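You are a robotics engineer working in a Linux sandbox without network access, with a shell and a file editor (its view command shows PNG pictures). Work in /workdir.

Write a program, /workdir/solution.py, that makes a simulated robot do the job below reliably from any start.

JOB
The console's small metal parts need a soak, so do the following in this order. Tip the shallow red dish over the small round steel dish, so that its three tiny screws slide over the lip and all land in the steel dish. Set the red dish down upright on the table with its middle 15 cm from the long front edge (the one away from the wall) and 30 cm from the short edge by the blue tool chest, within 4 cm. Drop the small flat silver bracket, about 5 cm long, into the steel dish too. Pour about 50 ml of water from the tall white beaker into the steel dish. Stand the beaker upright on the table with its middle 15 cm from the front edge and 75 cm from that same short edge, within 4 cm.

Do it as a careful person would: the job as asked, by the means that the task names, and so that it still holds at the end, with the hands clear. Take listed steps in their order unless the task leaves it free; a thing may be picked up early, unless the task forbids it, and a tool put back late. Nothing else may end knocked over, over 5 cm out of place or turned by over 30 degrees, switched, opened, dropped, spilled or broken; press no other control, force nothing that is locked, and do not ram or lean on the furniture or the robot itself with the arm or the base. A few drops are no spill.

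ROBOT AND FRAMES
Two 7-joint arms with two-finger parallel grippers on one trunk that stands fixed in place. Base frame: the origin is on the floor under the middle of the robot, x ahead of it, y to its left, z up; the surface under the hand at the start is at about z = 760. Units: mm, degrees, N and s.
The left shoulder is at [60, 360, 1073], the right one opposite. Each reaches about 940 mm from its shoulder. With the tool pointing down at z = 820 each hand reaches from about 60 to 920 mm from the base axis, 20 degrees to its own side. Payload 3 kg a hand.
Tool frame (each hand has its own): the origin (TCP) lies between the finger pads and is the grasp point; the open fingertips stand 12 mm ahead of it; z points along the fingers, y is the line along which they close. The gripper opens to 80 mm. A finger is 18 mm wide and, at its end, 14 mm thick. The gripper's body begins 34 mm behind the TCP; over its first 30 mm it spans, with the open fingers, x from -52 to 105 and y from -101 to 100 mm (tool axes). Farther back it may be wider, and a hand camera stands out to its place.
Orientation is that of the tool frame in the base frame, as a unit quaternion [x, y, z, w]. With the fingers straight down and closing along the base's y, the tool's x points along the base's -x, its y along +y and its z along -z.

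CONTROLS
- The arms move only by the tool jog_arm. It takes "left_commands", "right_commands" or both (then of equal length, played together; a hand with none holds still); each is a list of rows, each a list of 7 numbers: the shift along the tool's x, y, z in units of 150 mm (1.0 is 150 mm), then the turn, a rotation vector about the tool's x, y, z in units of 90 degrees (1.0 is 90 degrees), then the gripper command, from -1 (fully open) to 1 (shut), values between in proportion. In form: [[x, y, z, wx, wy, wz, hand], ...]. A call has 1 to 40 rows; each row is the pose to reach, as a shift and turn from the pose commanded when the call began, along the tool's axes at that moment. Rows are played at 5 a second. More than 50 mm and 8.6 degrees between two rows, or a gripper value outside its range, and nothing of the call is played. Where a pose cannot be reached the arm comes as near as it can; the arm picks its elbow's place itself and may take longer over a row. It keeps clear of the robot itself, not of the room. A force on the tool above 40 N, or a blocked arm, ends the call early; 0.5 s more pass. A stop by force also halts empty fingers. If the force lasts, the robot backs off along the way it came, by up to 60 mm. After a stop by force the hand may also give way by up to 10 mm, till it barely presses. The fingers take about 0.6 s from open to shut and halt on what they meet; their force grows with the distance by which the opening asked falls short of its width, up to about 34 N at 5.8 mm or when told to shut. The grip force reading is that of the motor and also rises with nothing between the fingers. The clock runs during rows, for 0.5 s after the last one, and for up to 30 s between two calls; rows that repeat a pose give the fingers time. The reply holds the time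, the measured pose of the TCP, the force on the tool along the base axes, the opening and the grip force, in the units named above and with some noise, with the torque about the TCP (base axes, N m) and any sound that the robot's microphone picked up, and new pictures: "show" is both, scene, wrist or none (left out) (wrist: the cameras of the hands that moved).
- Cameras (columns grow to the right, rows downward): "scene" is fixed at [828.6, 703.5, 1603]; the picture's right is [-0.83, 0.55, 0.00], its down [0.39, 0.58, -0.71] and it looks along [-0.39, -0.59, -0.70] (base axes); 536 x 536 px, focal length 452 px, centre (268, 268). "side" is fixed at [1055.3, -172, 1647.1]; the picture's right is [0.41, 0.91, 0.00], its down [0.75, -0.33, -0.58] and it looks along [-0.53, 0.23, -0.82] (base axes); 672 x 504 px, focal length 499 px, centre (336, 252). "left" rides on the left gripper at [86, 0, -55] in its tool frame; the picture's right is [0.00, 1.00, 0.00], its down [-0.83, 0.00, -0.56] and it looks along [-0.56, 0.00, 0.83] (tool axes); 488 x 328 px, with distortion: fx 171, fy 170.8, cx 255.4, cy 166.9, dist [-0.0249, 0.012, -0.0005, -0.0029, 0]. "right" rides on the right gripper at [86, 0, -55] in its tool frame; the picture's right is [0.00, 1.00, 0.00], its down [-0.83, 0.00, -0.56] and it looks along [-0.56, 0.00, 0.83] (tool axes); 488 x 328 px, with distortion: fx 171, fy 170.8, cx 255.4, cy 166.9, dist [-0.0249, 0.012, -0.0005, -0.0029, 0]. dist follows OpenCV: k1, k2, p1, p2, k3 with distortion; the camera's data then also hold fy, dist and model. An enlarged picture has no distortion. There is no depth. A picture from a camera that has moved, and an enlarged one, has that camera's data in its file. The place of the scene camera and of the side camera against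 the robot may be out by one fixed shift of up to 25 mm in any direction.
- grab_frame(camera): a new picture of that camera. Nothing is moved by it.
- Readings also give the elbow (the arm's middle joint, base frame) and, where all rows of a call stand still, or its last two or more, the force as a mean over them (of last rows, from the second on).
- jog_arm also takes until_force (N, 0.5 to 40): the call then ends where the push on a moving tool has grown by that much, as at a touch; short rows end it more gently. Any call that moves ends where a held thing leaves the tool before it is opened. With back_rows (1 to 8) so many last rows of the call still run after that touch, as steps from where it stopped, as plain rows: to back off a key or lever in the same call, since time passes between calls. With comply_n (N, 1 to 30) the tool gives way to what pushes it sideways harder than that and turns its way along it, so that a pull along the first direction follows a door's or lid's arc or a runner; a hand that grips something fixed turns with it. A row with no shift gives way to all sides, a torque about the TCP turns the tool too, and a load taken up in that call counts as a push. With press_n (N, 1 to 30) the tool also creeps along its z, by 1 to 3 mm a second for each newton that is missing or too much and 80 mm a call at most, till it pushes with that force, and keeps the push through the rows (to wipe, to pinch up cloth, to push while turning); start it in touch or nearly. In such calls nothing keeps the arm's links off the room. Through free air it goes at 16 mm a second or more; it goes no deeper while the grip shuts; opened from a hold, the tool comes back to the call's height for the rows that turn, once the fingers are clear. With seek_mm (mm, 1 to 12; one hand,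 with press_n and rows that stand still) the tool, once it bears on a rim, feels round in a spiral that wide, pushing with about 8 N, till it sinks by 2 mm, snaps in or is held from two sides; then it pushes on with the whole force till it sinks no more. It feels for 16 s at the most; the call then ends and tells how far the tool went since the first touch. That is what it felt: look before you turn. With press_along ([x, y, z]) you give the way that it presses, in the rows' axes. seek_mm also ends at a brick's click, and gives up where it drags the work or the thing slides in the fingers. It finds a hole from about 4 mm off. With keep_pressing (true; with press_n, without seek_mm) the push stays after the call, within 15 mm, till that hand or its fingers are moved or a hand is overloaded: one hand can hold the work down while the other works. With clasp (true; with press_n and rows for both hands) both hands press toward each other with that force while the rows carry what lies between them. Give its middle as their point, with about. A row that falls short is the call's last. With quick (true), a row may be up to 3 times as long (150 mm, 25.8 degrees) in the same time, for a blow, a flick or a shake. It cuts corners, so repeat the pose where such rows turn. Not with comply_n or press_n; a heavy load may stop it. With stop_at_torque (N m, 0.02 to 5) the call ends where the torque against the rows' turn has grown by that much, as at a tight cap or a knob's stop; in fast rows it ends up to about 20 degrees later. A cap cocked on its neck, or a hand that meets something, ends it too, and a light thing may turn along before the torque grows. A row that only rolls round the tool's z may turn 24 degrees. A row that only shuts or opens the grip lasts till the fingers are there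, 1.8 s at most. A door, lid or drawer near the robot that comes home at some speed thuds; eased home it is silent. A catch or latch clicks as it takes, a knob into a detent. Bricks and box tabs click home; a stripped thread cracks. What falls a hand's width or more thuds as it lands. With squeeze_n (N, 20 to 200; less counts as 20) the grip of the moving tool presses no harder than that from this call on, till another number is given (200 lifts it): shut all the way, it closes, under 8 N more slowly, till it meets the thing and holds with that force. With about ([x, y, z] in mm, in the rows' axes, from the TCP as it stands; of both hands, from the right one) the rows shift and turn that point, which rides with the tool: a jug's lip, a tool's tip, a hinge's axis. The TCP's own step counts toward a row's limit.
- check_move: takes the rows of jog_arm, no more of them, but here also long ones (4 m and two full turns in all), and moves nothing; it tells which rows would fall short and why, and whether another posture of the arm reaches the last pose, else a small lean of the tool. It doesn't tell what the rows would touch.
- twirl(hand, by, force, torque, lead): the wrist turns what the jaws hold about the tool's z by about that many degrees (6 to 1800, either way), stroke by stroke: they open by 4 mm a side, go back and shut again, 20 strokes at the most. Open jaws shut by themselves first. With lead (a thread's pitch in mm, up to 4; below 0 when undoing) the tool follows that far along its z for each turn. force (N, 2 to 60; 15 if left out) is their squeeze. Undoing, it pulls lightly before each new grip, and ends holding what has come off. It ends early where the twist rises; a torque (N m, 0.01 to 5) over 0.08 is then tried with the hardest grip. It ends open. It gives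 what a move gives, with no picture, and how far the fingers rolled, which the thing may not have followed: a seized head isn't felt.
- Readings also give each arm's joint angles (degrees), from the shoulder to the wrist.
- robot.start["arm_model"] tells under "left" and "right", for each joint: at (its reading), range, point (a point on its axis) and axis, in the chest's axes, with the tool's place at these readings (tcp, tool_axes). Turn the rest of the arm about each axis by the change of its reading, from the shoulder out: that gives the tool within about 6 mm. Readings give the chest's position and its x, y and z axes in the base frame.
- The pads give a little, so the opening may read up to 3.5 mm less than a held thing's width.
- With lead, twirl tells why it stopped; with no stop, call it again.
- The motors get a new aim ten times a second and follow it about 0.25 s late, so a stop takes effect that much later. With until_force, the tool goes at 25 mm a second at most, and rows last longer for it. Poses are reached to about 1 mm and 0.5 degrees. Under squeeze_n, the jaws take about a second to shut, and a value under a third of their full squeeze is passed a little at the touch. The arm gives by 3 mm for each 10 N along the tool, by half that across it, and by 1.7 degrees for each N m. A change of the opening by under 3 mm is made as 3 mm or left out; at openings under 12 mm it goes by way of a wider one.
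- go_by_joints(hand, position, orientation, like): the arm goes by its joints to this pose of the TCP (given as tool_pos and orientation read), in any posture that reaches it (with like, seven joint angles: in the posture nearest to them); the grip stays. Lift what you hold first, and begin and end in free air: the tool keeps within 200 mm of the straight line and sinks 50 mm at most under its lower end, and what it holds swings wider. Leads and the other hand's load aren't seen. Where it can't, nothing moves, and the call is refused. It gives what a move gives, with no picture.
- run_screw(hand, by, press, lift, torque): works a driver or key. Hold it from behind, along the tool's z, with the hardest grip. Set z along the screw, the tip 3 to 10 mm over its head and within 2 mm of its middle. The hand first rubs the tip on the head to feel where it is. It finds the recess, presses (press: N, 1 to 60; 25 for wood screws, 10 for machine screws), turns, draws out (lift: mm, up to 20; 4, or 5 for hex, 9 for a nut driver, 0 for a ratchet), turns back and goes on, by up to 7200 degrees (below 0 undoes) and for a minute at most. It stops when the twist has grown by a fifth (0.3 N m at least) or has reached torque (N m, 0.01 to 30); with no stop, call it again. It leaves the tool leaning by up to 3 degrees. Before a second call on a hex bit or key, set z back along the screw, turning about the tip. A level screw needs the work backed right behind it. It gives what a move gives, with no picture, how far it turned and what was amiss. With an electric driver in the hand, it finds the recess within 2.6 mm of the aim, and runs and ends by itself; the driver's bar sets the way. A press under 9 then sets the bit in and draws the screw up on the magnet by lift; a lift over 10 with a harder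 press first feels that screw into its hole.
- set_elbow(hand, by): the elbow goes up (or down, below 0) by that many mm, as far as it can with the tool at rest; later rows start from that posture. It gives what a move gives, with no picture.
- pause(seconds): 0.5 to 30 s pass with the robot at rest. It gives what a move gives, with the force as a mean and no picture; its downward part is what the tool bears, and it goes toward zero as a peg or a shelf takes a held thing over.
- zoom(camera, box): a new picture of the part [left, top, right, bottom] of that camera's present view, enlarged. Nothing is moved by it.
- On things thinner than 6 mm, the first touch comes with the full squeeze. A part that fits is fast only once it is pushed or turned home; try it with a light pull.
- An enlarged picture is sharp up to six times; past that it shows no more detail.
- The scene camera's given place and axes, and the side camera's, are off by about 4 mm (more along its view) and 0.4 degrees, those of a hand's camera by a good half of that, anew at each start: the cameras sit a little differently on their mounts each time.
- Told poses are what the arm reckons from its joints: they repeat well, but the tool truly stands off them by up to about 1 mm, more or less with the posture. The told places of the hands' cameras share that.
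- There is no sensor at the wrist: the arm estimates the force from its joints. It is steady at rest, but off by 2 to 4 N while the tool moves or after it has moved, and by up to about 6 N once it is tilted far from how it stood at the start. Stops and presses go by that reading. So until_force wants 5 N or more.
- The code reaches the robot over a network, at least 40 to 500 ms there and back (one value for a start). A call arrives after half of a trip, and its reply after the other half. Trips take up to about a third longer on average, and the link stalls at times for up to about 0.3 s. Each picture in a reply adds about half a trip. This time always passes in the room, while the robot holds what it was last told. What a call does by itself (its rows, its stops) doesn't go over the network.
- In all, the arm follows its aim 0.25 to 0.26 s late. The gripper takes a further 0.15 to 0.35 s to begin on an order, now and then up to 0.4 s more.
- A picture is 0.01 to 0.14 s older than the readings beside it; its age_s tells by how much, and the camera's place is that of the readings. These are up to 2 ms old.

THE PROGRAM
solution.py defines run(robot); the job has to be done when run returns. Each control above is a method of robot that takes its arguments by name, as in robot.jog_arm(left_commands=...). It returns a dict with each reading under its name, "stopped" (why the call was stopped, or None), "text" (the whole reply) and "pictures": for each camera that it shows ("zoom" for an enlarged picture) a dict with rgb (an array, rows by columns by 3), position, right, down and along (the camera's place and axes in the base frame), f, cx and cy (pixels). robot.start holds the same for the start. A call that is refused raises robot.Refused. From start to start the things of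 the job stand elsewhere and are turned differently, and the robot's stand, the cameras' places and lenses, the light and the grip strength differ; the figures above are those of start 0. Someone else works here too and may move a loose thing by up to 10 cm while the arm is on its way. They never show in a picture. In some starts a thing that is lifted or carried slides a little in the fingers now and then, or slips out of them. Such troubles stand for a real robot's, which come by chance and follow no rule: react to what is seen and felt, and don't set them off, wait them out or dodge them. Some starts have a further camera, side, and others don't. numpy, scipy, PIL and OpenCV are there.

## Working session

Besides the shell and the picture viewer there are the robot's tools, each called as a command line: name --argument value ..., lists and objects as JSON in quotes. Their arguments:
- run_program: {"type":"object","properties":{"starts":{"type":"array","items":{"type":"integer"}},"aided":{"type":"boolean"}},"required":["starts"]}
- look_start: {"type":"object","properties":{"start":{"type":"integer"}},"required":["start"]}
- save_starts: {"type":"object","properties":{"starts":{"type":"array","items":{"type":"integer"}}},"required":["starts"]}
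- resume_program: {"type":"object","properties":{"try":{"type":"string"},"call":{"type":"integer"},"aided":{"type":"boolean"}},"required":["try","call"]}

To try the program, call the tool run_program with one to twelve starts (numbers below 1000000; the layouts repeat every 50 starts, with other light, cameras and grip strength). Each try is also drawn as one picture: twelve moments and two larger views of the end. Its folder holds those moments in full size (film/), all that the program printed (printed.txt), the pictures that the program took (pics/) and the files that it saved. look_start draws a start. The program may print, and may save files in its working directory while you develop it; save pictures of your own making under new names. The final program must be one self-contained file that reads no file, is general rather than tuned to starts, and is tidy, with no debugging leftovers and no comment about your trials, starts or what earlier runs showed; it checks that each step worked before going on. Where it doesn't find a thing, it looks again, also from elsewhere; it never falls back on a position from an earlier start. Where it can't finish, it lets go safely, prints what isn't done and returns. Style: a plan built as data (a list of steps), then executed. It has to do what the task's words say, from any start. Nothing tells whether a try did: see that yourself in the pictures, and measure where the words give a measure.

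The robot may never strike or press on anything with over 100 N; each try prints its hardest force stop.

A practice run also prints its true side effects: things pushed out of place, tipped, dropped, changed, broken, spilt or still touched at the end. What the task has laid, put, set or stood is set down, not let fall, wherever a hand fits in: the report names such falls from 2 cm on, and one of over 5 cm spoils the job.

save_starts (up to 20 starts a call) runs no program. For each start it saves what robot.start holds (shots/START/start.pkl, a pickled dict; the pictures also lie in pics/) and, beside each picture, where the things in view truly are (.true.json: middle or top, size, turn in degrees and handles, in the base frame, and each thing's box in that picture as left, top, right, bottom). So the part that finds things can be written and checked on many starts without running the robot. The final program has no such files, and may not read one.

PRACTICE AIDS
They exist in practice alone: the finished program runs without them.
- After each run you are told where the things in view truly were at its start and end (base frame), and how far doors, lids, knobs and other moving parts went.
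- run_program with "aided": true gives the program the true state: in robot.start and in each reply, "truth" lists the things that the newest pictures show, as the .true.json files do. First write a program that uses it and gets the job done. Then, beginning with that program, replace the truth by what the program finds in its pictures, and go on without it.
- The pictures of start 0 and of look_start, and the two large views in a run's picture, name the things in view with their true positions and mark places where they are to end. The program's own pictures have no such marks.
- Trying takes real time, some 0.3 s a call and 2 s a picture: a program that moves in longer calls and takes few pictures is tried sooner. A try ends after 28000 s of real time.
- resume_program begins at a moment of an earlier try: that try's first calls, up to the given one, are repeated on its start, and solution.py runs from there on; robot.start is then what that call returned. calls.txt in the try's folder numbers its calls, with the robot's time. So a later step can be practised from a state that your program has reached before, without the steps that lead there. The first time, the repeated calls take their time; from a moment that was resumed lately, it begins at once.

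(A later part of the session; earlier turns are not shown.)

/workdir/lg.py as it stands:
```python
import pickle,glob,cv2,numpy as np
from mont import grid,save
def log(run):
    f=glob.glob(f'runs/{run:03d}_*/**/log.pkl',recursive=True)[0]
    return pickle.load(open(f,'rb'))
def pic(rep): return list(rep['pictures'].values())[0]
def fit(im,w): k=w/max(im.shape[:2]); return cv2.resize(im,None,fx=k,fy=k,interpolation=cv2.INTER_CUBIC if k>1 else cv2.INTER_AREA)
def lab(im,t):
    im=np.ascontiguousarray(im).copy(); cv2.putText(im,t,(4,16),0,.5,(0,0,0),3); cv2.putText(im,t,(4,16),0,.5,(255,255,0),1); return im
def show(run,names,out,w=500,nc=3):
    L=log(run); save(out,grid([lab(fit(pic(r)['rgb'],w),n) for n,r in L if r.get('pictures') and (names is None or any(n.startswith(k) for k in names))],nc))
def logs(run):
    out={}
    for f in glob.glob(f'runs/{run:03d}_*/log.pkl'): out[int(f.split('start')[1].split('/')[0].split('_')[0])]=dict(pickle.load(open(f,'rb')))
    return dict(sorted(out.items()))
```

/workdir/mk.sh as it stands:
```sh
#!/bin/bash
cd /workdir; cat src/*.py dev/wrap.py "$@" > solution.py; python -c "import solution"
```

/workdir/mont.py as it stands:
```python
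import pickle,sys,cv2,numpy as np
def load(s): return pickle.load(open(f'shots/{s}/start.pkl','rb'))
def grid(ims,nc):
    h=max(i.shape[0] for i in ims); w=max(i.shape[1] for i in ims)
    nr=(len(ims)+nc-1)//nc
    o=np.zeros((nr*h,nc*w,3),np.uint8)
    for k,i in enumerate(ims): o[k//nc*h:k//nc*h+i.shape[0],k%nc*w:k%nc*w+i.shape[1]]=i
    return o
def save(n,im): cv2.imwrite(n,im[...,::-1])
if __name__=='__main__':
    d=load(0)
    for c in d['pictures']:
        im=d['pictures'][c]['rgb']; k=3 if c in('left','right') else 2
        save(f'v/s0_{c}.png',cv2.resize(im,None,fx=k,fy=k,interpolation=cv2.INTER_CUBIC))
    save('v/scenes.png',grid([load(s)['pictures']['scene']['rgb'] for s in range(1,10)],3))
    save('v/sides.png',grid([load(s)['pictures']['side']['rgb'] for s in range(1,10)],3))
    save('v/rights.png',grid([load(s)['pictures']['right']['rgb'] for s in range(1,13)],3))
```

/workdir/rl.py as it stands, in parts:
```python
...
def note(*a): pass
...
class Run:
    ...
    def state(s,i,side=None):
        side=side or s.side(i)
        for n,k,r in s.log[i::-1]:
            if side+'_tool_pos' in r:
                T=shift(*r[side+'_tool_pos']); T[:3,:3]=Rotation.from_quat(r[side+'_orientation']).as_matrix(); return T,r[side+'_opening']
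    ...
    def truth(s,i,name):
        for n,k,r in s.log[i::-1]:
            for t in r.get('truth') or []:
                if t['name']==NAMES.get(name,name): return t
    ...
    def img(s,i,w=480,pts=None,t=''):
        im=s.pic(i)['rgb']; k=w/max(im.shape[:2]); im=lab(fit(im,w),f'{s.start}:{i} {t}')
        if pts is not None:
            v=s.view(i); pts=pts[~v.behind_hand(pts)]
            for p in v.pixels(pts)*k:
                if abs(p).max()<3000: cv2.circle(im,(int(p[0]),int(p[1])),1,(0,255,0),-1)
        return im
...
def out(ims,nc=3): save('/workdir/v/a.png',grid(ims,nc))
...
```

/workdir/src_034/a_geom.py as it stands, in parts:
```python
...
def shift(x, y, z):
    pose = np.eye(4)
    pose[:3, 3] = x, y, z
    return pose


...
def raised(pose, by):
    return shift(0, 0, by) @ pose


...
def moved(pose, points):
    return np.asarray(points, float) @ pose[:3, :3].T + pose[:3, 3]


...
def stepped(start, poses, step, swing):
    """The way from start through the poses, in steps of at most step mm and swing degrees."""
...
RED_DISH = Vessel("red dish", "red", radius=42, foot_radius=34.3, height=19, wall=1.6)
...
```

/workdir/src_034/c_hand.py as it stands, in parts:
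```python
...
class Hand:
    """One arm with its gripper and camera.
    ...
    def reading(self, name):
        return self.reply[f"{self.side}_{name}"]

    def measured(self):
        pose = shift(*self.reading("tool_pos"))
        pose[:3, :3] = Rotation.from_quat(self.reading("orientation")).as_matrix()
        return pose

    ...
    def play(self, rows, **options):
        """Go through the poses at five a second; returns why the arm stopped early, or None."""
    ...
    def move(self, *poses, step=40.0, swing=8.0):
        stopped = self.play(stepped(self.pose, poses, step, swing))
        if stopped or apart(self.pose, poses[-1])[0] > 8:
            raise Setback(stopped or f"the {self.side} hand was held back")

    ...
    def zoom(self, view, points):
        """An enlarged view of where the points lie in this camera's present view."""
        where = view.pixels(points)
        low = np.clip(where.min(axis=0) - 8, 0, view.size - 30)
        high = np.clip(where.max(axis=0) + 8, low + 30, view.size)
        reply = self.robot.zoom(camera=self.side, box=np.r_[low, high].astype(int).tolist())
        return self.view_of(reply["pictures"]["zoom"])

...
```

View /workdir/v/a.png

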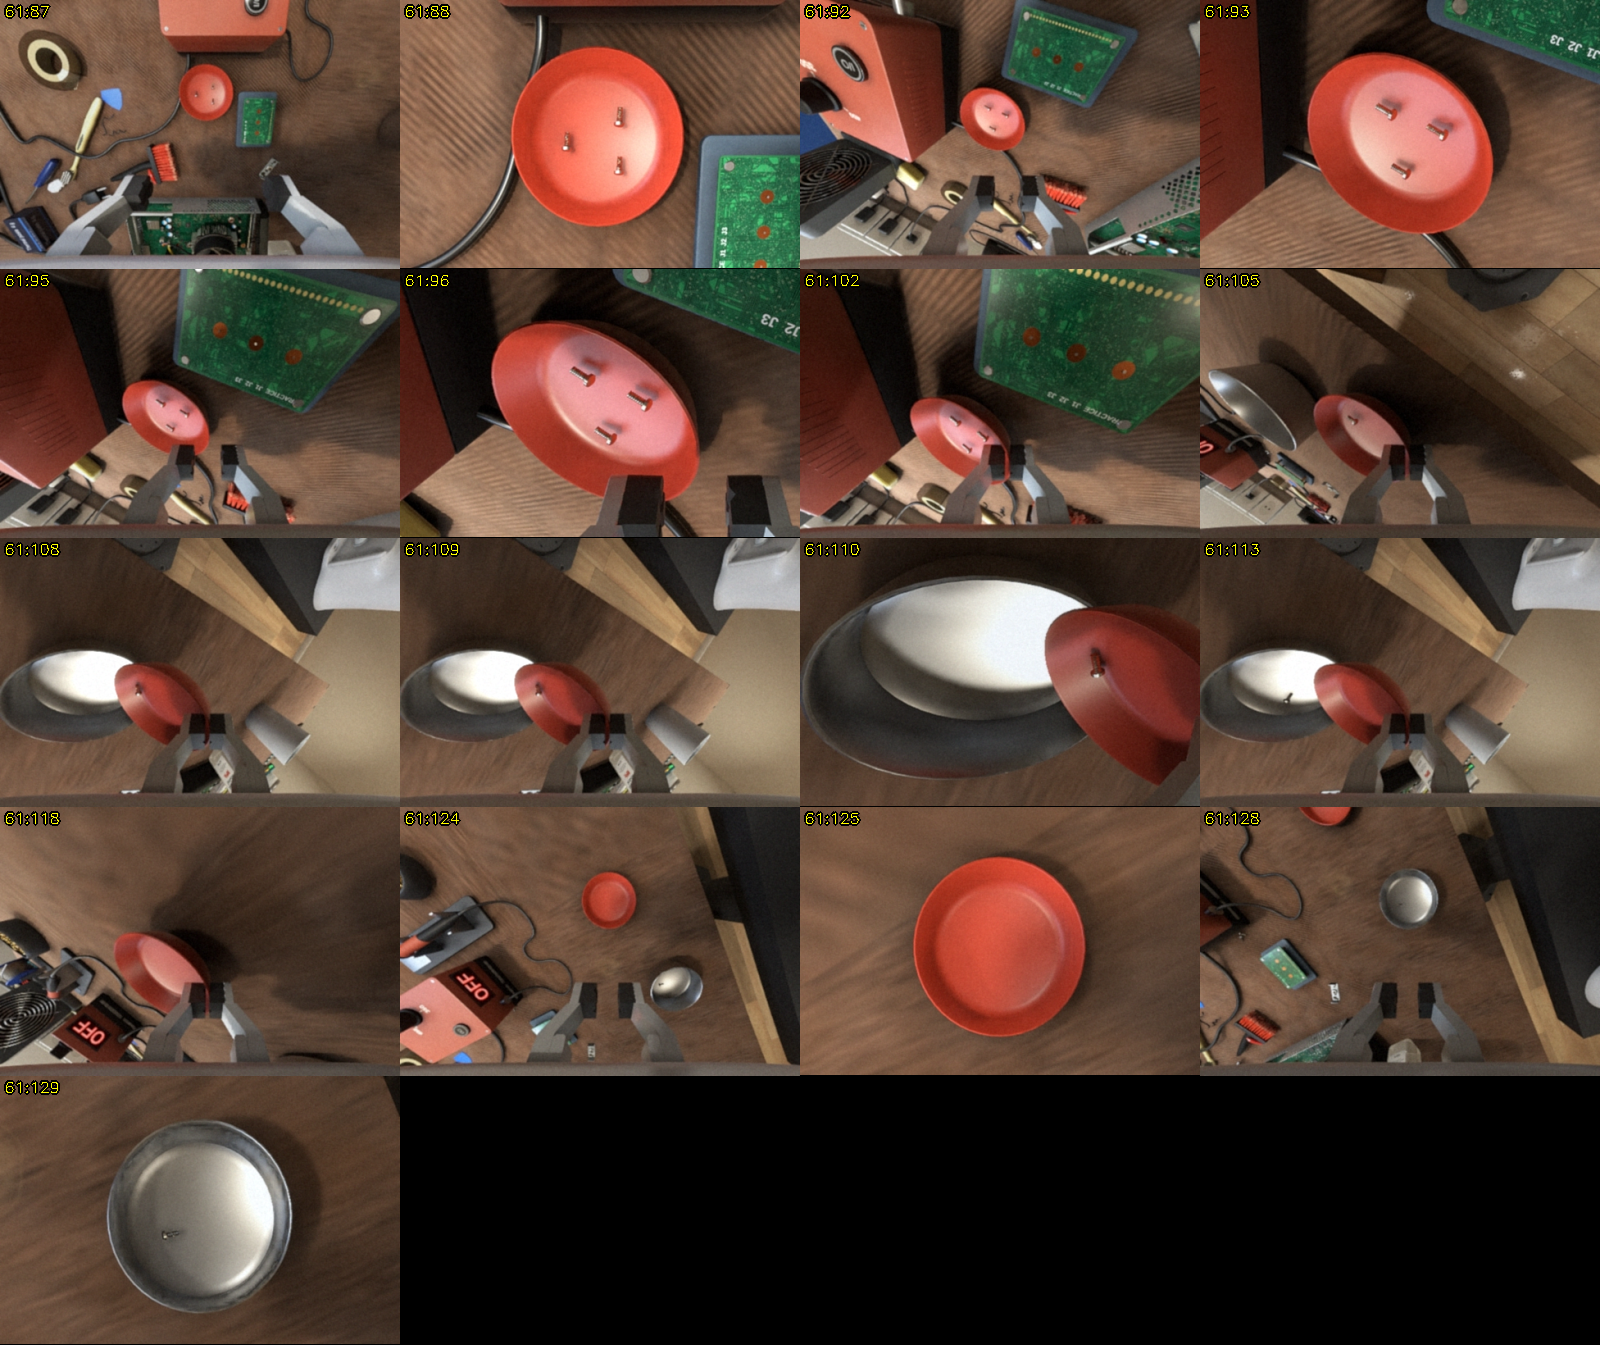

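```bash
cd /workdir && python - <<'E'
from rl import *
r=Run(36,61)
print(r.log[104][2]['text'][:700])
T,_=r.state(102,'right'); c=r.truth(102,RED_DISH); print(c); loc=moved(inv(T),c['centre'])
T2,_=r.state(105,'right'); c2=r.truth(105,RED_DISH); print(c2,loc,moved(inv(T2),c2['centre']))
pts=[]
for row in r.log[104][1]['right_commands']:
    P=shift(*np.array(row[:3])*150); P[:3,:3]=Rotation.from_rotvec(np.array(row[3:6])*90,degrees=True).as_matrix()
    pts.append(moved(T@P,loc))
print(np.int32(pts).tolist())
print({t['name'] for n,k,rep in r.log for t in rep.get('truth') or [] if 'screw' in t['name']})
pts=np.array(pts); pts[:,2]=760
js=[i for i in range(124,175) if r.log[i][0]=='grab_frame']; print(js)
out([r.img(i,800,pts) for i in (128,js[4],js[-3],js[-4])],2)
E
```

```text
time_s: 148.6
left_tool_pos: [449.4, 479.6, 1139.8]
left_orientation: [0.674, 0.738, 0.0, -0.002]
left_force: [0.9, -0.5, 1.0]
left_torque: [0.15, 0.13, -0.16]
left_opening: 80.0
left_grasp_force: 0.0
left_joint angles: [2.1, -28.3, -16.3, 135.6, -8.2, 72.1, -94.6]
left_elbow: [-19.1, 386.0, 1389.0]
right_tool_pos: [311.0, 96.2, 787.1]
right_orientation: [-0.256, 0.948, -0.185, 0.05]
right_force: [-0.7, -0.2, -2.0]
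right_torque: [0.17, 0.21, -0.08]
right_opening: 3.1
right_grasp_force: 42.3
right_joint angles: [63.7, 30.1, 1.4, 121.4, -27.0, 44.8, 56.9]
right_elbow: [160.0, -152.9, 1305.0]
right joints allow a turn about the tool's z of: [110.0, -290.0]
chest position: [-0.1, 0.0, 1073.1]
ch
{'name': 'screw dish', 'centre': [738.0, -88.0, 779.0], 'size': [84.0, 82.0, 19.0], 'yaw': -92.0, 'tilt': 4, 'foot_top_z': [767.0, 792.0]}
{'name': 'screw dish', 'centre': [332.0, 62.0, 777.0], 'size': [84.0, 82.0, 19.0], 'yaw': -76.0, 'tilt': 2, 'foot_top_z': [766.0, 788.0]} [  0.3 -32.9  21.7] [ -0.9 -33.4  24.4]
[[737, -88, 787], [717, -76, 798], [696, -64, 804], [676, -52, 806], [655, -41, 806], [635, -29, 806], [614, -17, 806], [593, -5, 799], [573, 5, 799], [552, 17, 794], [532, 29, 780], [511, 41, 779], [490, 52, 779], [470, 64, 779], [449, 76, 779], [429, 88, 779], [408, 99, 779], [387, 111, 779], [373, 99, 780], [359, 87, 779], [345, 75, 780], [331, 63, 780], [331, 63, 780]]
{'case screw', 'screw dish'}
[124, 128, 132, 136, 140, 145, 148, 160, 164, 165, 170, 173]
```

View /workdir/v/a.png

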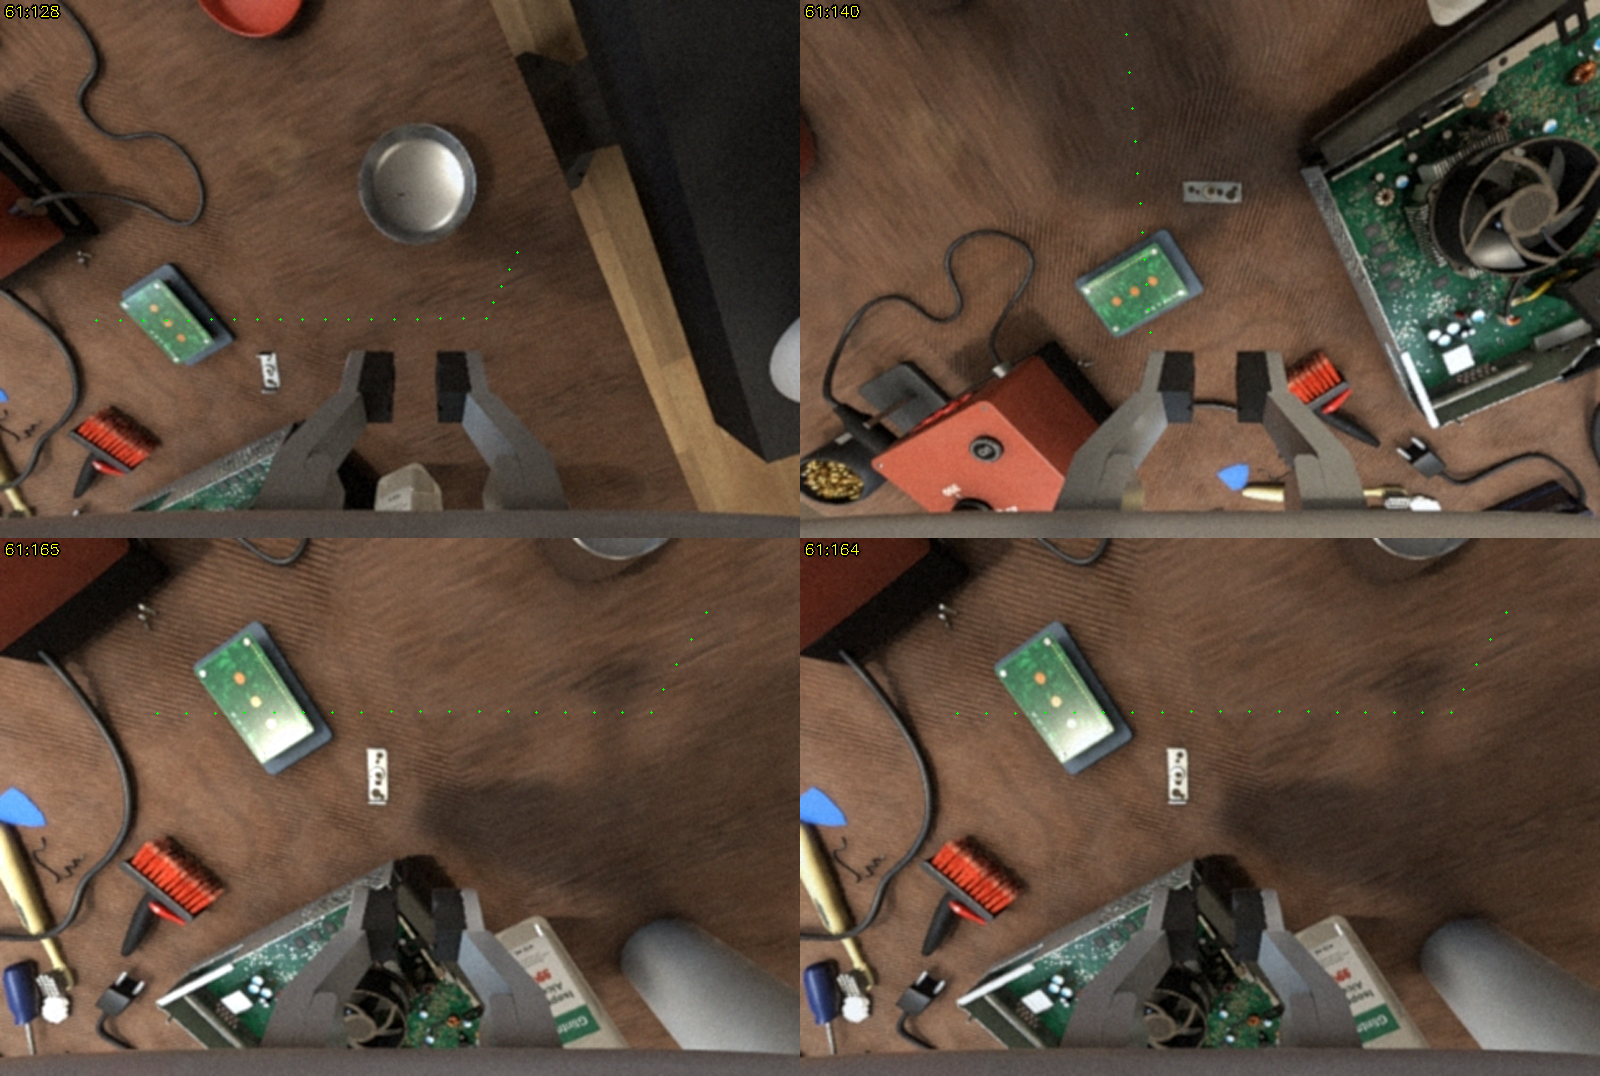

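```bash
cd /workdir && python - <<'E'
from rl import *
r=Run(36,61)
rows=r.log[104][1]['right_commands']
for i,(n,k,rep) in enumerate(r.log):
    for t in rep.get('truth') or []:
        if t['name']=='case screw' and i<135: print(i,t)
print([l for l in r.log[104][2]['text'].split('\n')][-6:])
open('dev/x5.py','w').write('''
def _run(robot):
    rows=%r
    def look():
        rep=robot.grab_frame(camera='right'); note([(t['name'],t['centre'],t.get('tilt')) for t in rep['truth'] if 'screw' in t['name']])
    h=Hand(robot,'right'); h.aperture=0; T=h.pose; way=[]
    for row in rows:
        P=shift(*np.array(row[:3])*150); P[:3,:3]=Rotation.from_rotvec(np.array(row[3:6])*90,degrees=True).as_matrix(); way.append(T@P)
    for p in stepped(T,way[:1],100,20)+stepped(way[0],way[1:4],8,20):
        h.play([p]); note(h.reading('tool_pos'),h.reading('opening'),h.reading('grasp_force'),h.reading('force')); look()
'''%rows[:5])
E
./mk.sh dev/x5.py
```

```text
83 {'name': 'case screw', 'centre': [729.0, -78.0, 766.0], 'size': [10.0, 5.0, 6.0], 'yaw': -91.0, 'tilt': 30, 'foot_top_z': [763.0, 770.0]}
84 {'name': 'case screw', 'centre': [729.0, -78.0, 766.0], 'size': [10.0, 5.0, 6.0], 'yaw': -91.0, 'tilt': 30, 'foot_top_z': [763.0, 770.0]}
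85 {'name': 'case screw', 'centre': [729.0, -78.0, 766.0], 'size': [10.0, 5.0, 6.0], 'yaw': -91.0, 'tilt': 30, 'foot_top_z': [763.0, 770.0]}
86 {'name': 'case screw', 'centre': [729.0, -78.0, 766.0], 'size': [10.0, 5.0, 6.0], 'yaw': -91.0, 'tilt': 30, 'foot_top_z': [763.0, 770.0]}
87 {'name': 'case screw', 'centre': [729.0, -102.0, 766.0], 'size': [10.0, 5.0, 6.0], 'yaw': -91.0, 'tilt': 30, 'foot_top_z': [763.0, 770.0]}
88 {'name': 'case screw', 'centre': [756.0, -90.0, 766.0], 'size': [10.0, 5.0, 6.0], 'yaw': -91.0, 'tilt': 30, 'foot_top_z': [763.0, 770.0]}
88 {'name': 'case screw', 'centre': [729.0, -102.0, 766.0], 'size': [10.0, 5.0, 6.0], 'yaw': -91.0, 'tilt': 30, 'foot_top_z': [763.0, 770.0]}
88 {'name': 'case screw', 'centre': [729.0, -78.0, 766.0], 'size': [10.0, 5.0, 6.0], 'yaw': -91.0, 'tilt': 30, 'foot_top_z': [763.0, 770.0]}
89 {'name': 'case screw', 'centre': [756.0, -90.0, 766.0], 'size': [10.0, 5.0, 6.0], 'yaw': -91.0, 'tilt': 30, 'foot_top_z': [763.0, 770.0]}
89 {'name': 'case screw', 'centre': [729.0, -102.0, 766.0], 'size': [10.0, 5.0, 6.0], 'yaw': -91.0, 'tilt': 30, 'foot_top_z': [763.0, 770.0]}
89 {'name': 'case screw', 'centre': [729.0, -78.0, 766.0], 'size': [10.0, 5.0, 6.0], 'yaw': -91.0, 'tilt': 30, 'foot_top_z': [763.0, 770.0]}
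90 {'name': 'case screw', 'centre': [756.0, -90.0, 766.0], 'size': [10.0, 5.0, 6.0], 'yaw': -91.0, 'tilt': 30, 'foot_top_z': [763.0, 770.0]}
90 {'name': 'case screw', 'centre': [729.0, -102.0, 766.0], 'size': [10.0, 5.0, 6.0], 'yaw': -91.0, 'tilt': 30, 'foot_top_z': [763.0, 770.0]}
90 {'name': 'case screw', 'centre': [729.0, -78.0, 766.0], 'size': [10.0, 5.0, 6.0], 'yaw': -91.0, 'tilt': 30, 'foot_top_z': [763.0, 770.0]}
91 {'name': 'case screw', 'centre': [756.0, -90.0, 766.0], 'size': [10.0, 5.0, 6.0], 'yaw': -91.0, 'tilt': 30, 'foot_top_z': [763.0, 770.0]}
91 {'name': 'case screw', 'centre': [729.0, -102.0, 766.0], 'size': [10.0, 5.0, 6.0], 'yaw': -91.0, 'tilt': 30, 'foot_top_z': [763.0, 770.0]}
91 {'name': 'case screw', 'centre': [729.0, -78.0, 766.0], 'size': [10.0, 5.0, 6.0], 'yaw': -91.0, 'tilt': 30, 'foot_top_z': [763.0, 770.0]}
92 {'name': 'case screw', 'centre': [756.0, -90.0, 766.0], 'size': [10.0, 5.0, 6.0], 'yaw': -91.0, 'tilt': 30, 'foot_top_z': [763.0, 770.0]}
92 {'name': 'case screw', 'centre': [729.0, -102.0, 766.0], 'size': [10.0, 5.0, 6.0], 'yaw': -91.0, 'tilt': 30, 'foot_top_z': [763.0, 770.0]}
92 {'name': 'case screw', 'centre': [729.0, -78.0, 766.0], 'size': [10.0, 5.0, 6.0], 'yaw': -91.0, 'tilt': 30, 'foot_top_z': [763.0, 770.0]}
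93 {'name': 'case screw', 'centre': [756.0, -90.0, 766.0], 'size': [10.0, 5.0, 6.0], 'yaw': -91.0, 'tilt': 30, 'foot_top_z': [763.0, 770.0]}
93 {'name': 'case screw', 'centre': [729.0, -102.0, 766.0], 'size': [10.0, 5.0, 6.0], 'yaw': -91.0, 'tilt': 30, 'foot_top_z': [763.0, 770.0]}
93 {'name': 'case screw', 'centre': [729.0, -78.0, 766.0], 'size': [10.0, 5.0, 6.0], 'yaw': -91.0, 'tilt': 30, 'foot_top_z': [763.0, 770.0]}
94 {'name': 'case screw', 'centre': [756.0, -90.0, 766.0], 'size': [10.0, 5.0, 6.0], 'yaw': -91.0, 'tilt': 30, 'foot_top_z': [763.0, 770.0]}
94 {'name': 'case screw', 'centre': [729.0, -102.0, 766.0], 'size': [10.0, 5.0, 6.0], 'yaw': -91.0, 'tilt': 30, 'foot_top_z': [763.0, 770.0]}
94 {'name': 'case screw', 'centre': [729.0, -78.0, 766.0], 'size': [10.0, 5.0, 6.0], 'yaw': -91.0, 'tilt': 30, 'foot_top_z': [763.0, 770.0]}
95 {'name': 'case screw', 'centre': [756.0, -90.0, 766.0], 'size': [10.0, 5.0, 6.0], 'yaw': -91.0, 'tilt': 30, 'foot_top_z': [763.0, 770.0]}
95 {'name': 'case screw', 'centre': [729.0, -102.0, 766.0], 'size': [10.0, 5.0, 6.0], 'yaw': -91.0, 'tilt': 30, 'foot_top_z': [763.0, 770.0]}
95 {'name': 'case screw', 'centre': [729.0, -78.0, 766.0], 'size': [10.0, 5.0, 6.0], 'yaw': -91.0, 'tilt': 30, 'foot_top_z': [763.0, 770.0]}
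96 {'name': 'case screw', 'centre': [756.0, -90.0, 766.0], 'size': [10.0, 5.0, 6.0], 'yaw': -91.0, 'tilt': 30, 'foot_top_z': [763.0, 770.0]}
96 {'name': 'case screw', 'centre': [729.0, -102.0, 766.0], 'size': [10.0, 5.0, 6.0], 'yaw': -91.0, 'tilt': 30, 'foot_top_z': [763.0, 770.0]}
96 {'name': 'case screw', 'centre': [729.0, -78.0, 766.0], 'size': [10.0, 5.0, 6.0], 'yaw': -91.0, 'tilt': 30, 'foot_top_z': [763.0, 770.0]}
97 {'name': 'case screw', 'centre': [756.0, -90.0, 766.0], 'size': [10.0, 5.0, 6.0], 'yaw': -91.0, 'tilt': 30, 'foot_top_z': [763.0, 770.0]}
97 {'name': 'case screw', 'centre': [729.0, -102.0, 766.0], 'size': [10.0, 5.0, 6.0], 'yaw': -91.0, 'tilt': 30, 'foot_top_z': [763.0, 770.0]}
97 {'name': 'case screw', 'centre': [729.0, -78.0, 766.0], 'size': [10.0, 5.0, 6.0], 'yaw': -91.0, 'tilt': 30, 'foot_top_z': [763.0, 770.0]}
98 {'name': 'case screw', 'centre': [754.0, -88.0, 766.0], 'size': [10.0, 5.0, 6.0], 'yaw': -92.0, 'tilt': 30, 'foot_top_z': [763.0, 770.0]}
98 {'name': 'case screw', 'centre': [728.0, -100.0, 766.0], 'size': [10.0, 5.0, 6.0], 'yaw': -92.0, 'tilt': 30, 'foot_top_z': [763.0, 770.0]}
98 {'name': 'case screw', 'centre': [728.0, -76.0, 766.0], 'size': [10.0, 5.0, 6.0], 'yaw': -92.0, 'tilt': 30, 'foot_top_z': [763.0, 770.0]}
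99 {'name': 'case screw', 'centre': [754.0, -88.0, 766.0], 'size': [10.0, 5.0, 6.0], 'yaw': -92.0, 'tilt': 30, 'foot_top_z': [763.0, 770.0]}
99 {'name': 'case screw', 'centre': [728.0, -100.0, 766.0], 'size': [10.0, 5.0, 6.0], 'yaw': -92.0, 'tilt': 30, 'foot_top_z': [763.0, 770.0]}
99 {'name': 'case screw', 'centre': [728.0, -76.0, 766.0], 'size': [10.0, 5.0, 6.0], 'yaw': -92.0, 'tilt': 30, 'foot_top_z': [763.0, 770.0]}
100 {'name': 'case screw', 'centre': [754.0, -88.0, 767.0], 'size': [10.0, 5.0, 6.0], 'yaw': -93.0, 'tilt': 30, 'foot_top_z': [763.0, 771.0]}
100 {'name': 'case screw', 'centre': [727.0, -100.0, 767.0], 'size': [10.0, 5.0, 6.0], 'yaw': -94.0, 'tilt': 30, 'foot_top_z': [763.0, 771.0]}
100 {'name': 'case screw', 'centre': [728.0, -76.0, 768.0], 'size': [10.0, 5.0, 6.0], 'yaw': -93.0, 'tilt': 30, 'foot_top_z': [764.0, 772.0]}
101 {'name': 'case screw', 'centre': [754.0, -87.0, 776.0], 'size': [10.0, 5.0, 6.0], 'yaw': -93.0, 'tilt': 31, 'foot_top_z': [772.0, 780.0]}
101 {'name': 'case screw', 'centre': [727.0, -99.0, 776.0], 'size': [10.0, 5.0, 6.0], 'yaw': -94.0, 'tilt': 31, 'foot_top_z': [772.0, 780.0]}
101 {'name': 'case screw', 'centre': [728.0, -75.0, 777.0], 'size': [10.0, 5.0, 6.0], 'yaw': -93.0, 'tilt': 31, 'foot_top_z': [773.0, 781.0]}
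102 {'name': 'case screw', 'centre': [754.0, -87.0, 776.0], 'size': [10.0, 5.0, 6.0], 'yaw': -93.0, 'tilt': 31, 'foot_top_z': [772.0, 780.0]}
102 {'name': 'case screw', 'centre': [727.0, -99.0, 776.0], 'size': [10.0, 5.0, 6.0], 'yaw': -94.0, 'tilt': 31, 'foot_top_z': [772.0, 780.0]}
102 {'name': 'case screw', 'centre': [728.0, -75.0, 777.0], 'size': [10.0, 5.0, 6.0], 'yaw': -93.0, 'tilt': 31, 'foot_top_z': [773.0, 781.0]}
103 {'name': 'case screw', 'centre': [754.0, -87.0, 776.0], 'size': [10.0, 5.0, 6.0], 'yaw': -93.0, 'tilt': 31, 'foot_top_z': [772.0, 780.0]}
103 {'name': 'case screw', 'centre': [727.0, -99.0, 776.0], 'size': [10.0, 5.0, 6.0], 'yaw': -94.0, 'tilt': 31, 'foot_top_z': [771.0, 780.0]}
103 {'name': 'case screw', 'centre': [728.0, -75.0, 777.0], 'size': [10.0, 5.0, 6.0], 'yaw': -93.0, 'tilt': 31, 'foot_top_z': [773.0, 781.0]}
104 {'name': 'case screw', 'centre': [697.0, -133.0, 762.0], 'size': [10.0, 5.0, 6.0], 'yaw': 66.0, 'tilt': 30, 'foot_top_z': [759.0, 766.0]}
104 {'name': 'case screw', 'centre': [689.0, -138.0, 762.0], 'size': [10.0, 5.0, 6.0], 'yaw': 132.0, 'tilt': 30, 'foot_top_z': [759.0, 766.0]}
104 {'name': 'case screw', 'centre': [329.0, 45.0, 774.0], 'size': [10.0, 5.0, 6.0], 'yaw': -77.0, 'tilt': 31, 'foot_top_z': [770.0, 777.0]}
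105 {'name': 'case screw', 'centre': [697.0, -133.0, 762.0], 'size': [10.0, 5.0, 6.0], 'yaw': 66.0, 'tilt': 30, 'foot_top_z': [759.0, 766.0]}
105 {'name': 'case screw', 'centre': [689.0, -138.0, 762.0], 'size': [10.0, 5.0, 6.0], 'yaw': 132.0, 'tilt': 30, 'foot_top_z': [759.0, 766.0]}
105 {'name': 'case screw', 'centre': [329.0, 45.0, 774.0], 'size': [10.0, 5.0, 6.0], 'yaw': -77.0, 'tilt': 31, 'foot_top_z': [770.0, 777.0]}
106 {'name': 'case screw', 'centre': [697.0, -133.0, 762.0], 'size': [10.0, 5.0, 6.0], 'yaw': 66.0, 'tilt': 30, 'foot_top_z': [759.0, 766.0]}
106 {'name': 'case screw', 'centre': [689.0, -138.0, 762.0], 'size': [10.0, 5.0, 6.0], 'yaw': 132.0, 'tilt': 30, 'foot_top_z': [759.0, 766.0]}
106 {'name': 'case screw', 'centre': [329.0, 45.0, 774.0], 'size': [10.0, 5.0, 6.0], 'yaw': -77.0, 'tilt': 31, 'foot_top_z': [770.0, 777.0]}
107 {'name': 'case screw', 'centre': [697.0, -133.0, 762.0], 'size': [10.0, 5.0, 6.0], 'yaw': 66.0, 'tilt': 30, 'foot_top_z': [759.0, 766.0]}
107 {'name': 'case screw', 'centre': [689.0, -138.0, 762.0], 'size': [10.0, 5.0, 6.0], 'yaw': 132.0, 'tilt': 30, 'foot_top_z': [759.0, 766.0]}
107 {'name': 'case screw', 'centre': [367.0, -7.0, 805.0], 'size': [10.0, 5.0, 6.0], 'yaw': -155.0, 'tilt': 17, 'foot_top_z': [801.0, 808.0]}
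108 {'name': 'case screw', 'centre': [697.0, -133.0, 762.0], 'size': [10.0, 5.0, 6.0], 'yaw': 66.0, 'tilt': 30, 'foot_top_z': [759.0, 766.0]}
108 {'name': 'case screw', 'centre': [689.0, -138.0, 762.0], 'size': [10.0, 5.0, 6.0], 'yaw': 132.0, 'tilt': 30, 'foot_top_z': [759.0, 766.0]}
108 {'name': 'case screw', 'centre': [367.0, -7.0, 805.0], 'size': [10.0, 5.0, 6.0], 'yaw': -155.0, 'tilt': 17, 'foot_top_z': [801.0, 808.0]}
109 {'name': 'case screw', 'centre': [697.0, -133.0, 762.0], 'size': [10.0, 5.0, 6.0], 'yaw': 66.0, 'tilt': 30, 'foot_top_z': [759.0, 766.0]}
109 {'name': 'case screw', 'centre': [689.0, -138.0, 762.0], 'size': [10.0, 5.0, 6.0], 'yaw': 132.0, 'tilt': 30, 'foot_top_z': [759.0, 766.0]}
109 {'name': 'case screw', 'centre': [367.0, -7.0, 805.0], 'size': [10.0, 5.0, 6.0], 'yaw': -155.0, 'tilt': 17, 'foot_top_z': [801.0, 808.0]}
110 {'name': 'case screw', 'centre': [367.0, -7.0, 805.0], 'size': [10.0, 5.0, 6.0], 'yaw': -155.0, 'tilt': 17, 'foot_top_z': [801.0, 808.0]}
111 {'name': 'case screw', 'centre': [367.0, -7.0, 805.0], 'size': [10.0, 5.0, 6.0], 'yaw': -155.0, 'tilt': 17, 'foot_top_z': [801.0, 808.0]}
112 {'name': 'case screw', 'centre': [403.0, -36.0, 766.0], 'size': [10.0, 5.0, 6.0], 'yaw': 155.0, 'tilt': 89, 'foot_top_z': [763.0, 769.0]}
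113 {'name': 'case screw', 'centre': [403.0, -36.0, 766.0], 'size': [10.0, 5.0, 6.0], 'yaw': 155.0, 'tilt': 89, 'foot_top_z': [763.0, 769.0]}
114 {'name': 'case screw', 'centre': [403.0, -36.0, 766.0], 'size': [10.0, 5.0, 6.0], 'yaw': 155.0, 'tilt': 89, 'foot_top_z': [763.0, 769.0]}
115 {'name': 'case screw', 'centre': [403.0, -36.0, 766.0], 'size': [10.0, 5.0, 6.0], 'yaw': 155.0, 'tilt': 89, 'foot_top_z': [763.0, 769.0]}
116 {'name': 'case screw', 'centre': [403.0, -36.0, 766.0], 'size': [10.0, 5.0, 6.0], 'yaw': 155.0, 'tilt': 89, 'foot_top_z': [763.0, 769.0]}
117 {'name': 'case screw', 'centre': [403.0, -36.0, 766.0], 'size': [10.0, 5.0, 6.0], 'yaw': 155.0, 'tilt': 89, 'foot_top_z': [763.0, 769.0]}
118 {'name': 'case screw', 'centre': [403.0, -36.0, 766.0], 'size': [10.0, 5.0, 6.0], 'yaw': 155.0, 'tilt': 89, 'foot_top_z': [763.0, 769.0]}
119 {'name': 'case screw', 'centre': [403.0, -36.0, 766.0], 'size': [10.0, 5.0, 6.0], 'yaw': 155.0, 'tilt': 89, 'foot_top_z': [763.0, 769.0]}
120 {'name': 'case screw', 'centre': [403.0, -36.0, 766.0], 'size': [10.0, 5.0, 6.0], 'yaw': 155.0, 'tilt': 89, 'foot_top_z': [763.0, 769.0]}
121 {'name': 'case screw', 'centre': [403.0, -36.0, 766.0], 'size': [10.0, 5.0, 6.0], 'yaw': 155.0, 'tilt': 89, 'foot_top_z': [763.0, 769.0]}
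122 {'name': 'case screw', 'centre': [403.0, -36.0, 766.0], 'size': [10.0, 5.0, 6.0], 'yaw': 155.0, 'tilt': 89, 'foot_top_z': [763.0, 769.0]}
123 {'name': 'case screw', 'centre': [403.0, -36.0, 766.0], 'size': [10.0, 5.0, 6.0], 'yaw': 155.0, 'tilt': 89, 'foot_top_z': [763.0, 769.0]}
124 {'name': 'case screw', 'centre': [403.0, -36.0, 766.0], 'size': [10.0, 5.0, 6.0], 'yaw': 155.0, 'tilt': 89, 'foot_top_z': [763.0, 769.0]}
128 {'name': 'case screw', 'centre': [689.0, -138.0, 762.0], 'size': [10.0, 5.0, 6.0], 'yaw': 132.0, 'tilt': 30, 'foot_top_z': [759.0, 766.0]}
129 {'name': 'case screw', 'centre': [689.0, -138.0, 762.0], 'size': [10.0, 5.0, 6.0], 'yaw': 132.0, 'tilt': 30, 'foot_top_z': [759.0, 766.0]}
129 {'name': 'case screw', 'centre': [403.0, -36.0, 766.0], 'size': [10.0, 5.0, 6.0], 'yaw': 155.0, 'tilt': 89, 'foot_top_z': [763.0, 769.0]}
130 {'name': 'case screw', 'centre': [689.0, -138.0, 762.0], 'size': [10.0, 5.0, 6.0], 'yaw': 132.0, 'tilt': 30, 'foot_top_z': [759.0, 766.0]}
130 {'name': 'case screw', 'centre': [403.0, -36.0, 766.0], 'size': [10.0, 5.0, 6.0], 'yaw': 155.0, 'tilt': 89, 'foot_top_z': [763.0, 769.0]}
131 {'name': 'case screw', 'centre': [689.0, -138.0, 762.0], 'size': [10.0, 5.0, 6.0], 'yaw': 132.0, 'tilt': 30, 'foot_top_z': [759.0, 766.0]}
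131 {'name': 'case screw', 'centre': [403.0, -36.0, 766.0], 'size': [10.0, 5.0, 6.0], 'yaw': 155.0, 'tilt': 89, 'foot_top_z': [763.0, 769.0]}
132 {'name': 'case screw', 'centre': [403.0, -36.0, 766.0], 'size': [10.0, 5.0, 6.0], 'yaw': 155.0, 'tilt': 89, 'foot_top_z': [763.0, 769.0]}
['right_joint angles: [63.7, 30.1, 1.4, 121.4, -27.0, 44.8, 56.9]', 'right_elbow: [160.0, -152.9, 1305.0]', "right joints allow a turn about the tool's z of: [110.0, -290.0]", 'chest position: [-0.1, 0.0, 1073.1]', 'chest axes: [[1.0, 0.0, 0.0], [0.0, 1.0, 0.0], [0.0, 0.0, 1.0]]', 'heard: thud']
```

resume_program --try "036_start61" --call 103 --aided true

```text
start 61: the program ran to its end; ended at 156 s after 24 calls; force stops 0; side effects: screw dish is still touched; picture: runs/037_start61/film.png
truly, at the start (base frame, mm): screw dish middle [740.0, -90.0, 770.0], turned -90.0 degrees; steel rinse dish middle [386.0, -33.0, 778.0], turned 169.0 degrees; work table middle [780.0, 350.0, 383.0], turned -90.0 degrees; drive bracket middle [619.0, 50.0, 765.0], turned 59.0 degrees; water beaker middle [453.0, 351.0, 825.0], turned -109.0 degrees; alcohol bottle cap middle [574.0, 272.0, 924.0], turned -89.0 degrees; flux bottle nozzle cap middle [580.0, 334.0, 857.0], turned -90.0 degrees; isopropyl alcohol bottle middle [574.0, 272.0, 844.0], turned -89.0 degrees; flux bottle middle [580.0, 334.0, 803.0], turned -90.0 degrees; soldering station power key middle [690.0, -172.0, 846.0], slid to -0.0 (shut 0.0, open 2.0); console front cover middle [630.0, 251.0, 785.0], turned -90.0 degrees; temperature dial middle [732.0, -224.0, 853.0], turned to -120.0 degrees (shut -120.0, open 120.0); yellow jumper wire middle [768.0, 377.0, 835.0]; red jumper wire middle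 [772.0, 366.0, 829.0]; cooling fan rotor middle [725.0, 213.0, 813.0], turned to -0.0 degrees (shut 0.0, open 360.0); black jumper wire middle [774.0, 373.0, 830.0]
truly, at the end (base frame, mm): screw dish middle [677.0, -54.0, 803.0], turned -91.0 degrees; steel rinse dish middle [386.0, -33.0, 778.0], turned 169.0 degrees; case screw middle [693.0, -78.0, 800.0], turned -170.0 degrees; case screw middle [680.0, -83.0, 797.0], turned 6.0 degrees; case screw middle [672.0, -59.0, 799.0], turned -94.0 degrees; work table middle [780.0, 350.0, 383.0], turned -90.0 degrees; drive bracket middle [619.0, 50.0, 765.0], turned 59.0 degrees; water beaker middle [453.0, 351.0, 825.0], turned -109.0 degrees; practice board middle [655.0, -45.0, 770.0], turned -90.0 degrees; soldering station power key middle [690.0, -172.0, 846.0], slid to -0.0 (shut 0.0, open 2.0); dusting brush middle [868.0, 41.0, 769.0], turned -81.0 degrees; soldering station middle [720.0, -200.0, 802.0], turned -90.0 degrees; keycap puller middle [841.0, 57.0, 780.0], turned -81.0 degrees; soldering iron lead middle [580.0, -206.0, 769.0]; temperature dial middle [732.0, -224.0, 853.0], turned to -120.0 degrees (shut -120.0, open 120.0); cooling fan rotor middle [725.0, 213.0, 813.0], turned to -0.0 degrees (shut 0.0, open 360.0)
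truly, parts that move: soldering station power key slides from 0 (shut) to 2 (open) mm: -0 at the start, -0 to -0 on the way, -0 at the end; temperature dial turns from -120 (shut) to 120 (open) degrees: -120 at the start, -120 to -120 on the way, -120 at the end; cooling fan rotor turns from 0 (shut) to 360 (open) degrees: -0 at the start, -0 to -0 on the way, -0 at the end; brass wool slides from 0 (shut) to 12 (open) mm: -0 at the start, -0 to -0 on the way, -0 at the end; resistor box lid turns from 0 (shut) to 105 (open) degrees: -0 at the start, -0 to -0 on the way, -0 at the end
```

```bash
cd /workdir && cat runs/037*/notes.txt | cut -c1-200; python - <<'E'
from rl import *
r=Run(37)
out([r.img(i,400) for i in range(len(r.log)) if r.log[i][0]=='grab_frame'][:8],4)
E
```

```text
[1 144s] [727.9, -51.2, 797.7] 7.30 0.20 [-1.1, -0.5, -1.1]
[2 144s] [('screw dish', [739.0, -89.0, 785.0], 4), ('case screw', [756.0, -110.0, 793.0], 78), ('case screw', [733.0, -125.0, 795.0], 75), ('case screw', [733.0, -93.0, 781.0], 58)]
[3 145s] [722.8, -48.5, 800.8] 3.10 42.30 [-0.1, 0.0, -1.2]
[4 145s] [('screw dish', [734.0, -86.0, 787.0], 4), ('case screw', [750.0, -110.0, 785.0], 95), ('case screw', [737.0, -115.0, 782.0], 85), ('case screw', [729.0, -91.0, 783.0], 89)]
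[5 146s] [717.9, -45.3, 804.0] 3.10 41.90 [-1.1, -0.2, -1.6]
[6 146s] [('screw dish', [729.0, -83.0, 790.0], 4), ('case screw', [745.0, -107.0, 788.0], 95), ('case screw', [732.0, -112.0, 784.0], 85), ('case screw', [724.0, -88.0, 786.0], 89)]
[7 147s] [712.2, -42.3, 805.7] 3.10 41.80 [-0.6, 0.0, -0.4]
[8 147s] [('screw dish', [723.0, -80.0, 792.0], 4), ('case screw', [739.0, -104.0, 790.0], 95), ('case screw', [727.0, -109.0, 786.0], 85), ('case screw', [718.0, -85.0, 788.0], 89)]
[9 148s] [706.9, -39.6, 809.3] 3.10 41.90 [-0.8, -0.9, -1.7]
[10 148s] [('screw dish', [718.0, -77.0, 796.0], 4), ('case screw', [734.0, -101.0, 794.0], 95), ('case screw', [721.0, -106.0, 790.0], 85), ('case screw', [713.0, -82.0, 792.0], 89)]
[11 150s] [702.3, -36.1, 810.0] 3.10 41.80 [-1.2, 0.0, -1.0]
[12 150s] [('screw dish', [713.0, -74.0, 797.0], 4), ('case screw', [729.0, -98.0, 794.0], 95), ('case screw', [717.0, -103.0, 791.0], 85), ('case screw', [708.0, -79.0, 793.0], 89)]
[13 151s] [697.5, -33.9, 812.2] 3.10 41.50 [-1.2, -1.4, -1.7]
[14 151s] [('screw dish', [708.0, -71.0, 799.0], 4), ('case screw', [724.0, -95.0, 796.0], 95), ('case screw', [712.0, -101.0, 793.0], 85), ('case screw', [703.0, -76.0, 795.0], 89)]
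[15 152s] [691.9, -31.0, 814.3] 3.10 42.50 [-1.1, -2.1, -1.1]
[16 152s] [('screw dish', [703.0, -69.0, 801.0], 4), ('case screw', [719.0, -93.0, 798.0], 95), ('case screw', [706.0, -98.0, 795.0], 85), ('case screw', [698.0, -73.0, 797.0], 89)]
[17 153s] [686.8, -28.5, 814.3] 3.10 41.90 [0.3, -1.2, -0.7]
[18 153s] [('screw dish', [698.0, -66.0, 801.0], 4), ('case screw', [714.0, -90.0, 798.0], 95), ('case screw', [702.0, -95.0, 795.0], 85), ('case screw', [693.0, -70.0, 797.0], 89)]
[19 154s] [680.5, -23.9, 815.3] 3.10 42.10 [-0.7, 0.6, -0.6]
[20 154s] [('screw dish', [692.0, -61.0, 802.0], 4), ('case screw', [708.0, -85.0, 799.0], 95), ('case screw', [695.0, -91.0, 796.0], 85), ('case screw', [687.0, -66.0, 798.0], 89)]
[21 155s] [673.3, -19.8, 817.3] 3.10 42.30 [-1.0, -1.7, -1.4]
[22 155s] [('screw dish', [685.0, -58.0, 804.0], 4), ('case screw', [701.0, -81.0, 801.0], 95), ('case screw', [688.0, -87.0, 798.0], 85), ('case screw', [680.0, -62.0, 800.0], 89)]
[23 156s] [665.9, -16.5, 816.7] 3.10 41.90 [0.0, 1.6, 0.3]
[24 156s] [('screw dish', [677.0, -54.0, 803.0], 4), ('case screw', [693.0, -78.0, 800.0], 95), ('case screw', [680.0, -83.0, 797.0], 85), ('case screw', [672.0, -59.0, 799.0], 89)]
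```

View /workdir/v/a.png

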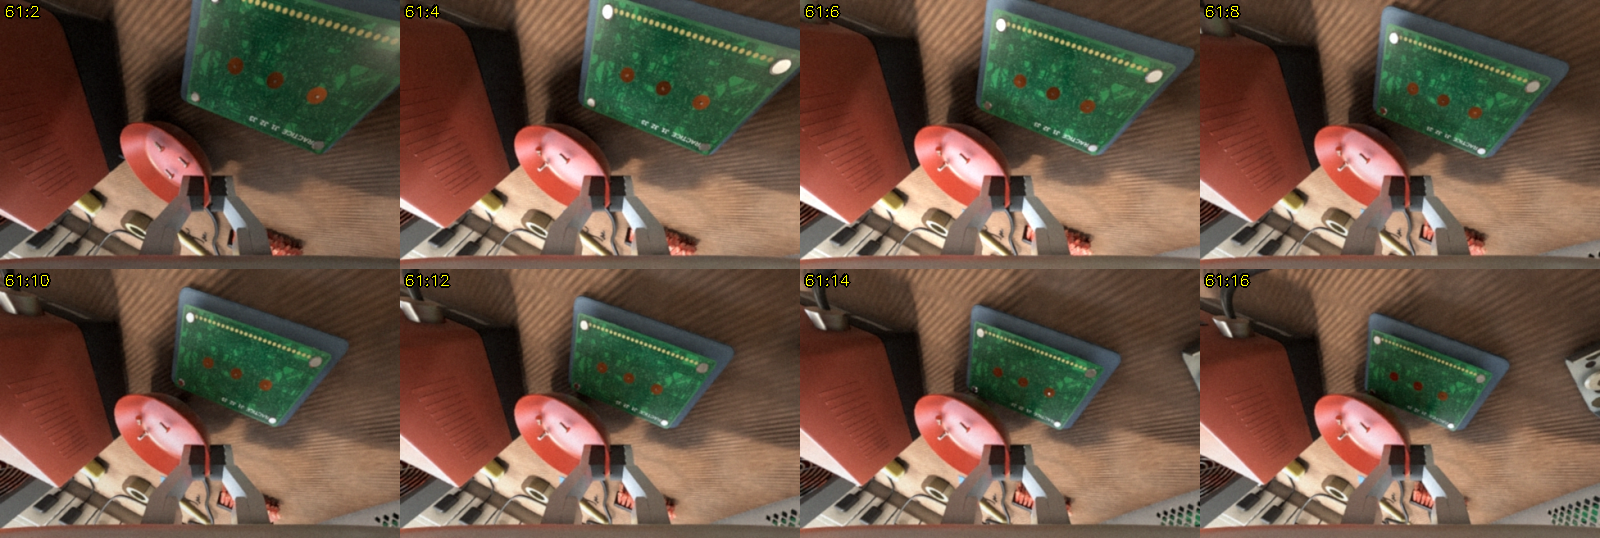

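```bash
cd /workdir && cat > mk5.py <<'E'
from rl import *
r=Run(36,61)
rows=r.log[104][1]['right_commands']
open('dev/x5.py','w').write('''
def _run(robot):
    rows=%r
    def look():
        rep=robot.zoom(camera='right',box=[120,120,320,280]); note(h.reading('opening'),h.reading('grasp_force'),[(t['name'][:4],np.int32(moved(inv(h.measured()),t['centre'])).tolist(),t.get('tilt')) for t in rep['truth'] if 'screw' in t['name']])
    h=Hand(robot,'right'); h.aperture=%s; way=[]
    h.play([h.pose]*4%s); look()
    h.move(raised(h.pose,12),step=4); look(); T=h.pose
    for row in rows:
        P=shift(*np.array(row[:3])*150); P[:3,:3]=Rotation.from_rotvec(np.array(row[3:6])*90,degrees=True).as_matrix(); way.append(T@P)
    h.play(way[:1]); look(); look(); look(); h.play(way[1:]); look()
'''%(rows[:8],sys.argv[1],sys.argv[2]))
E
python mk5.py 1.0 ""; ./mk.sh dev/x5.py
```

```text
(no output)
```

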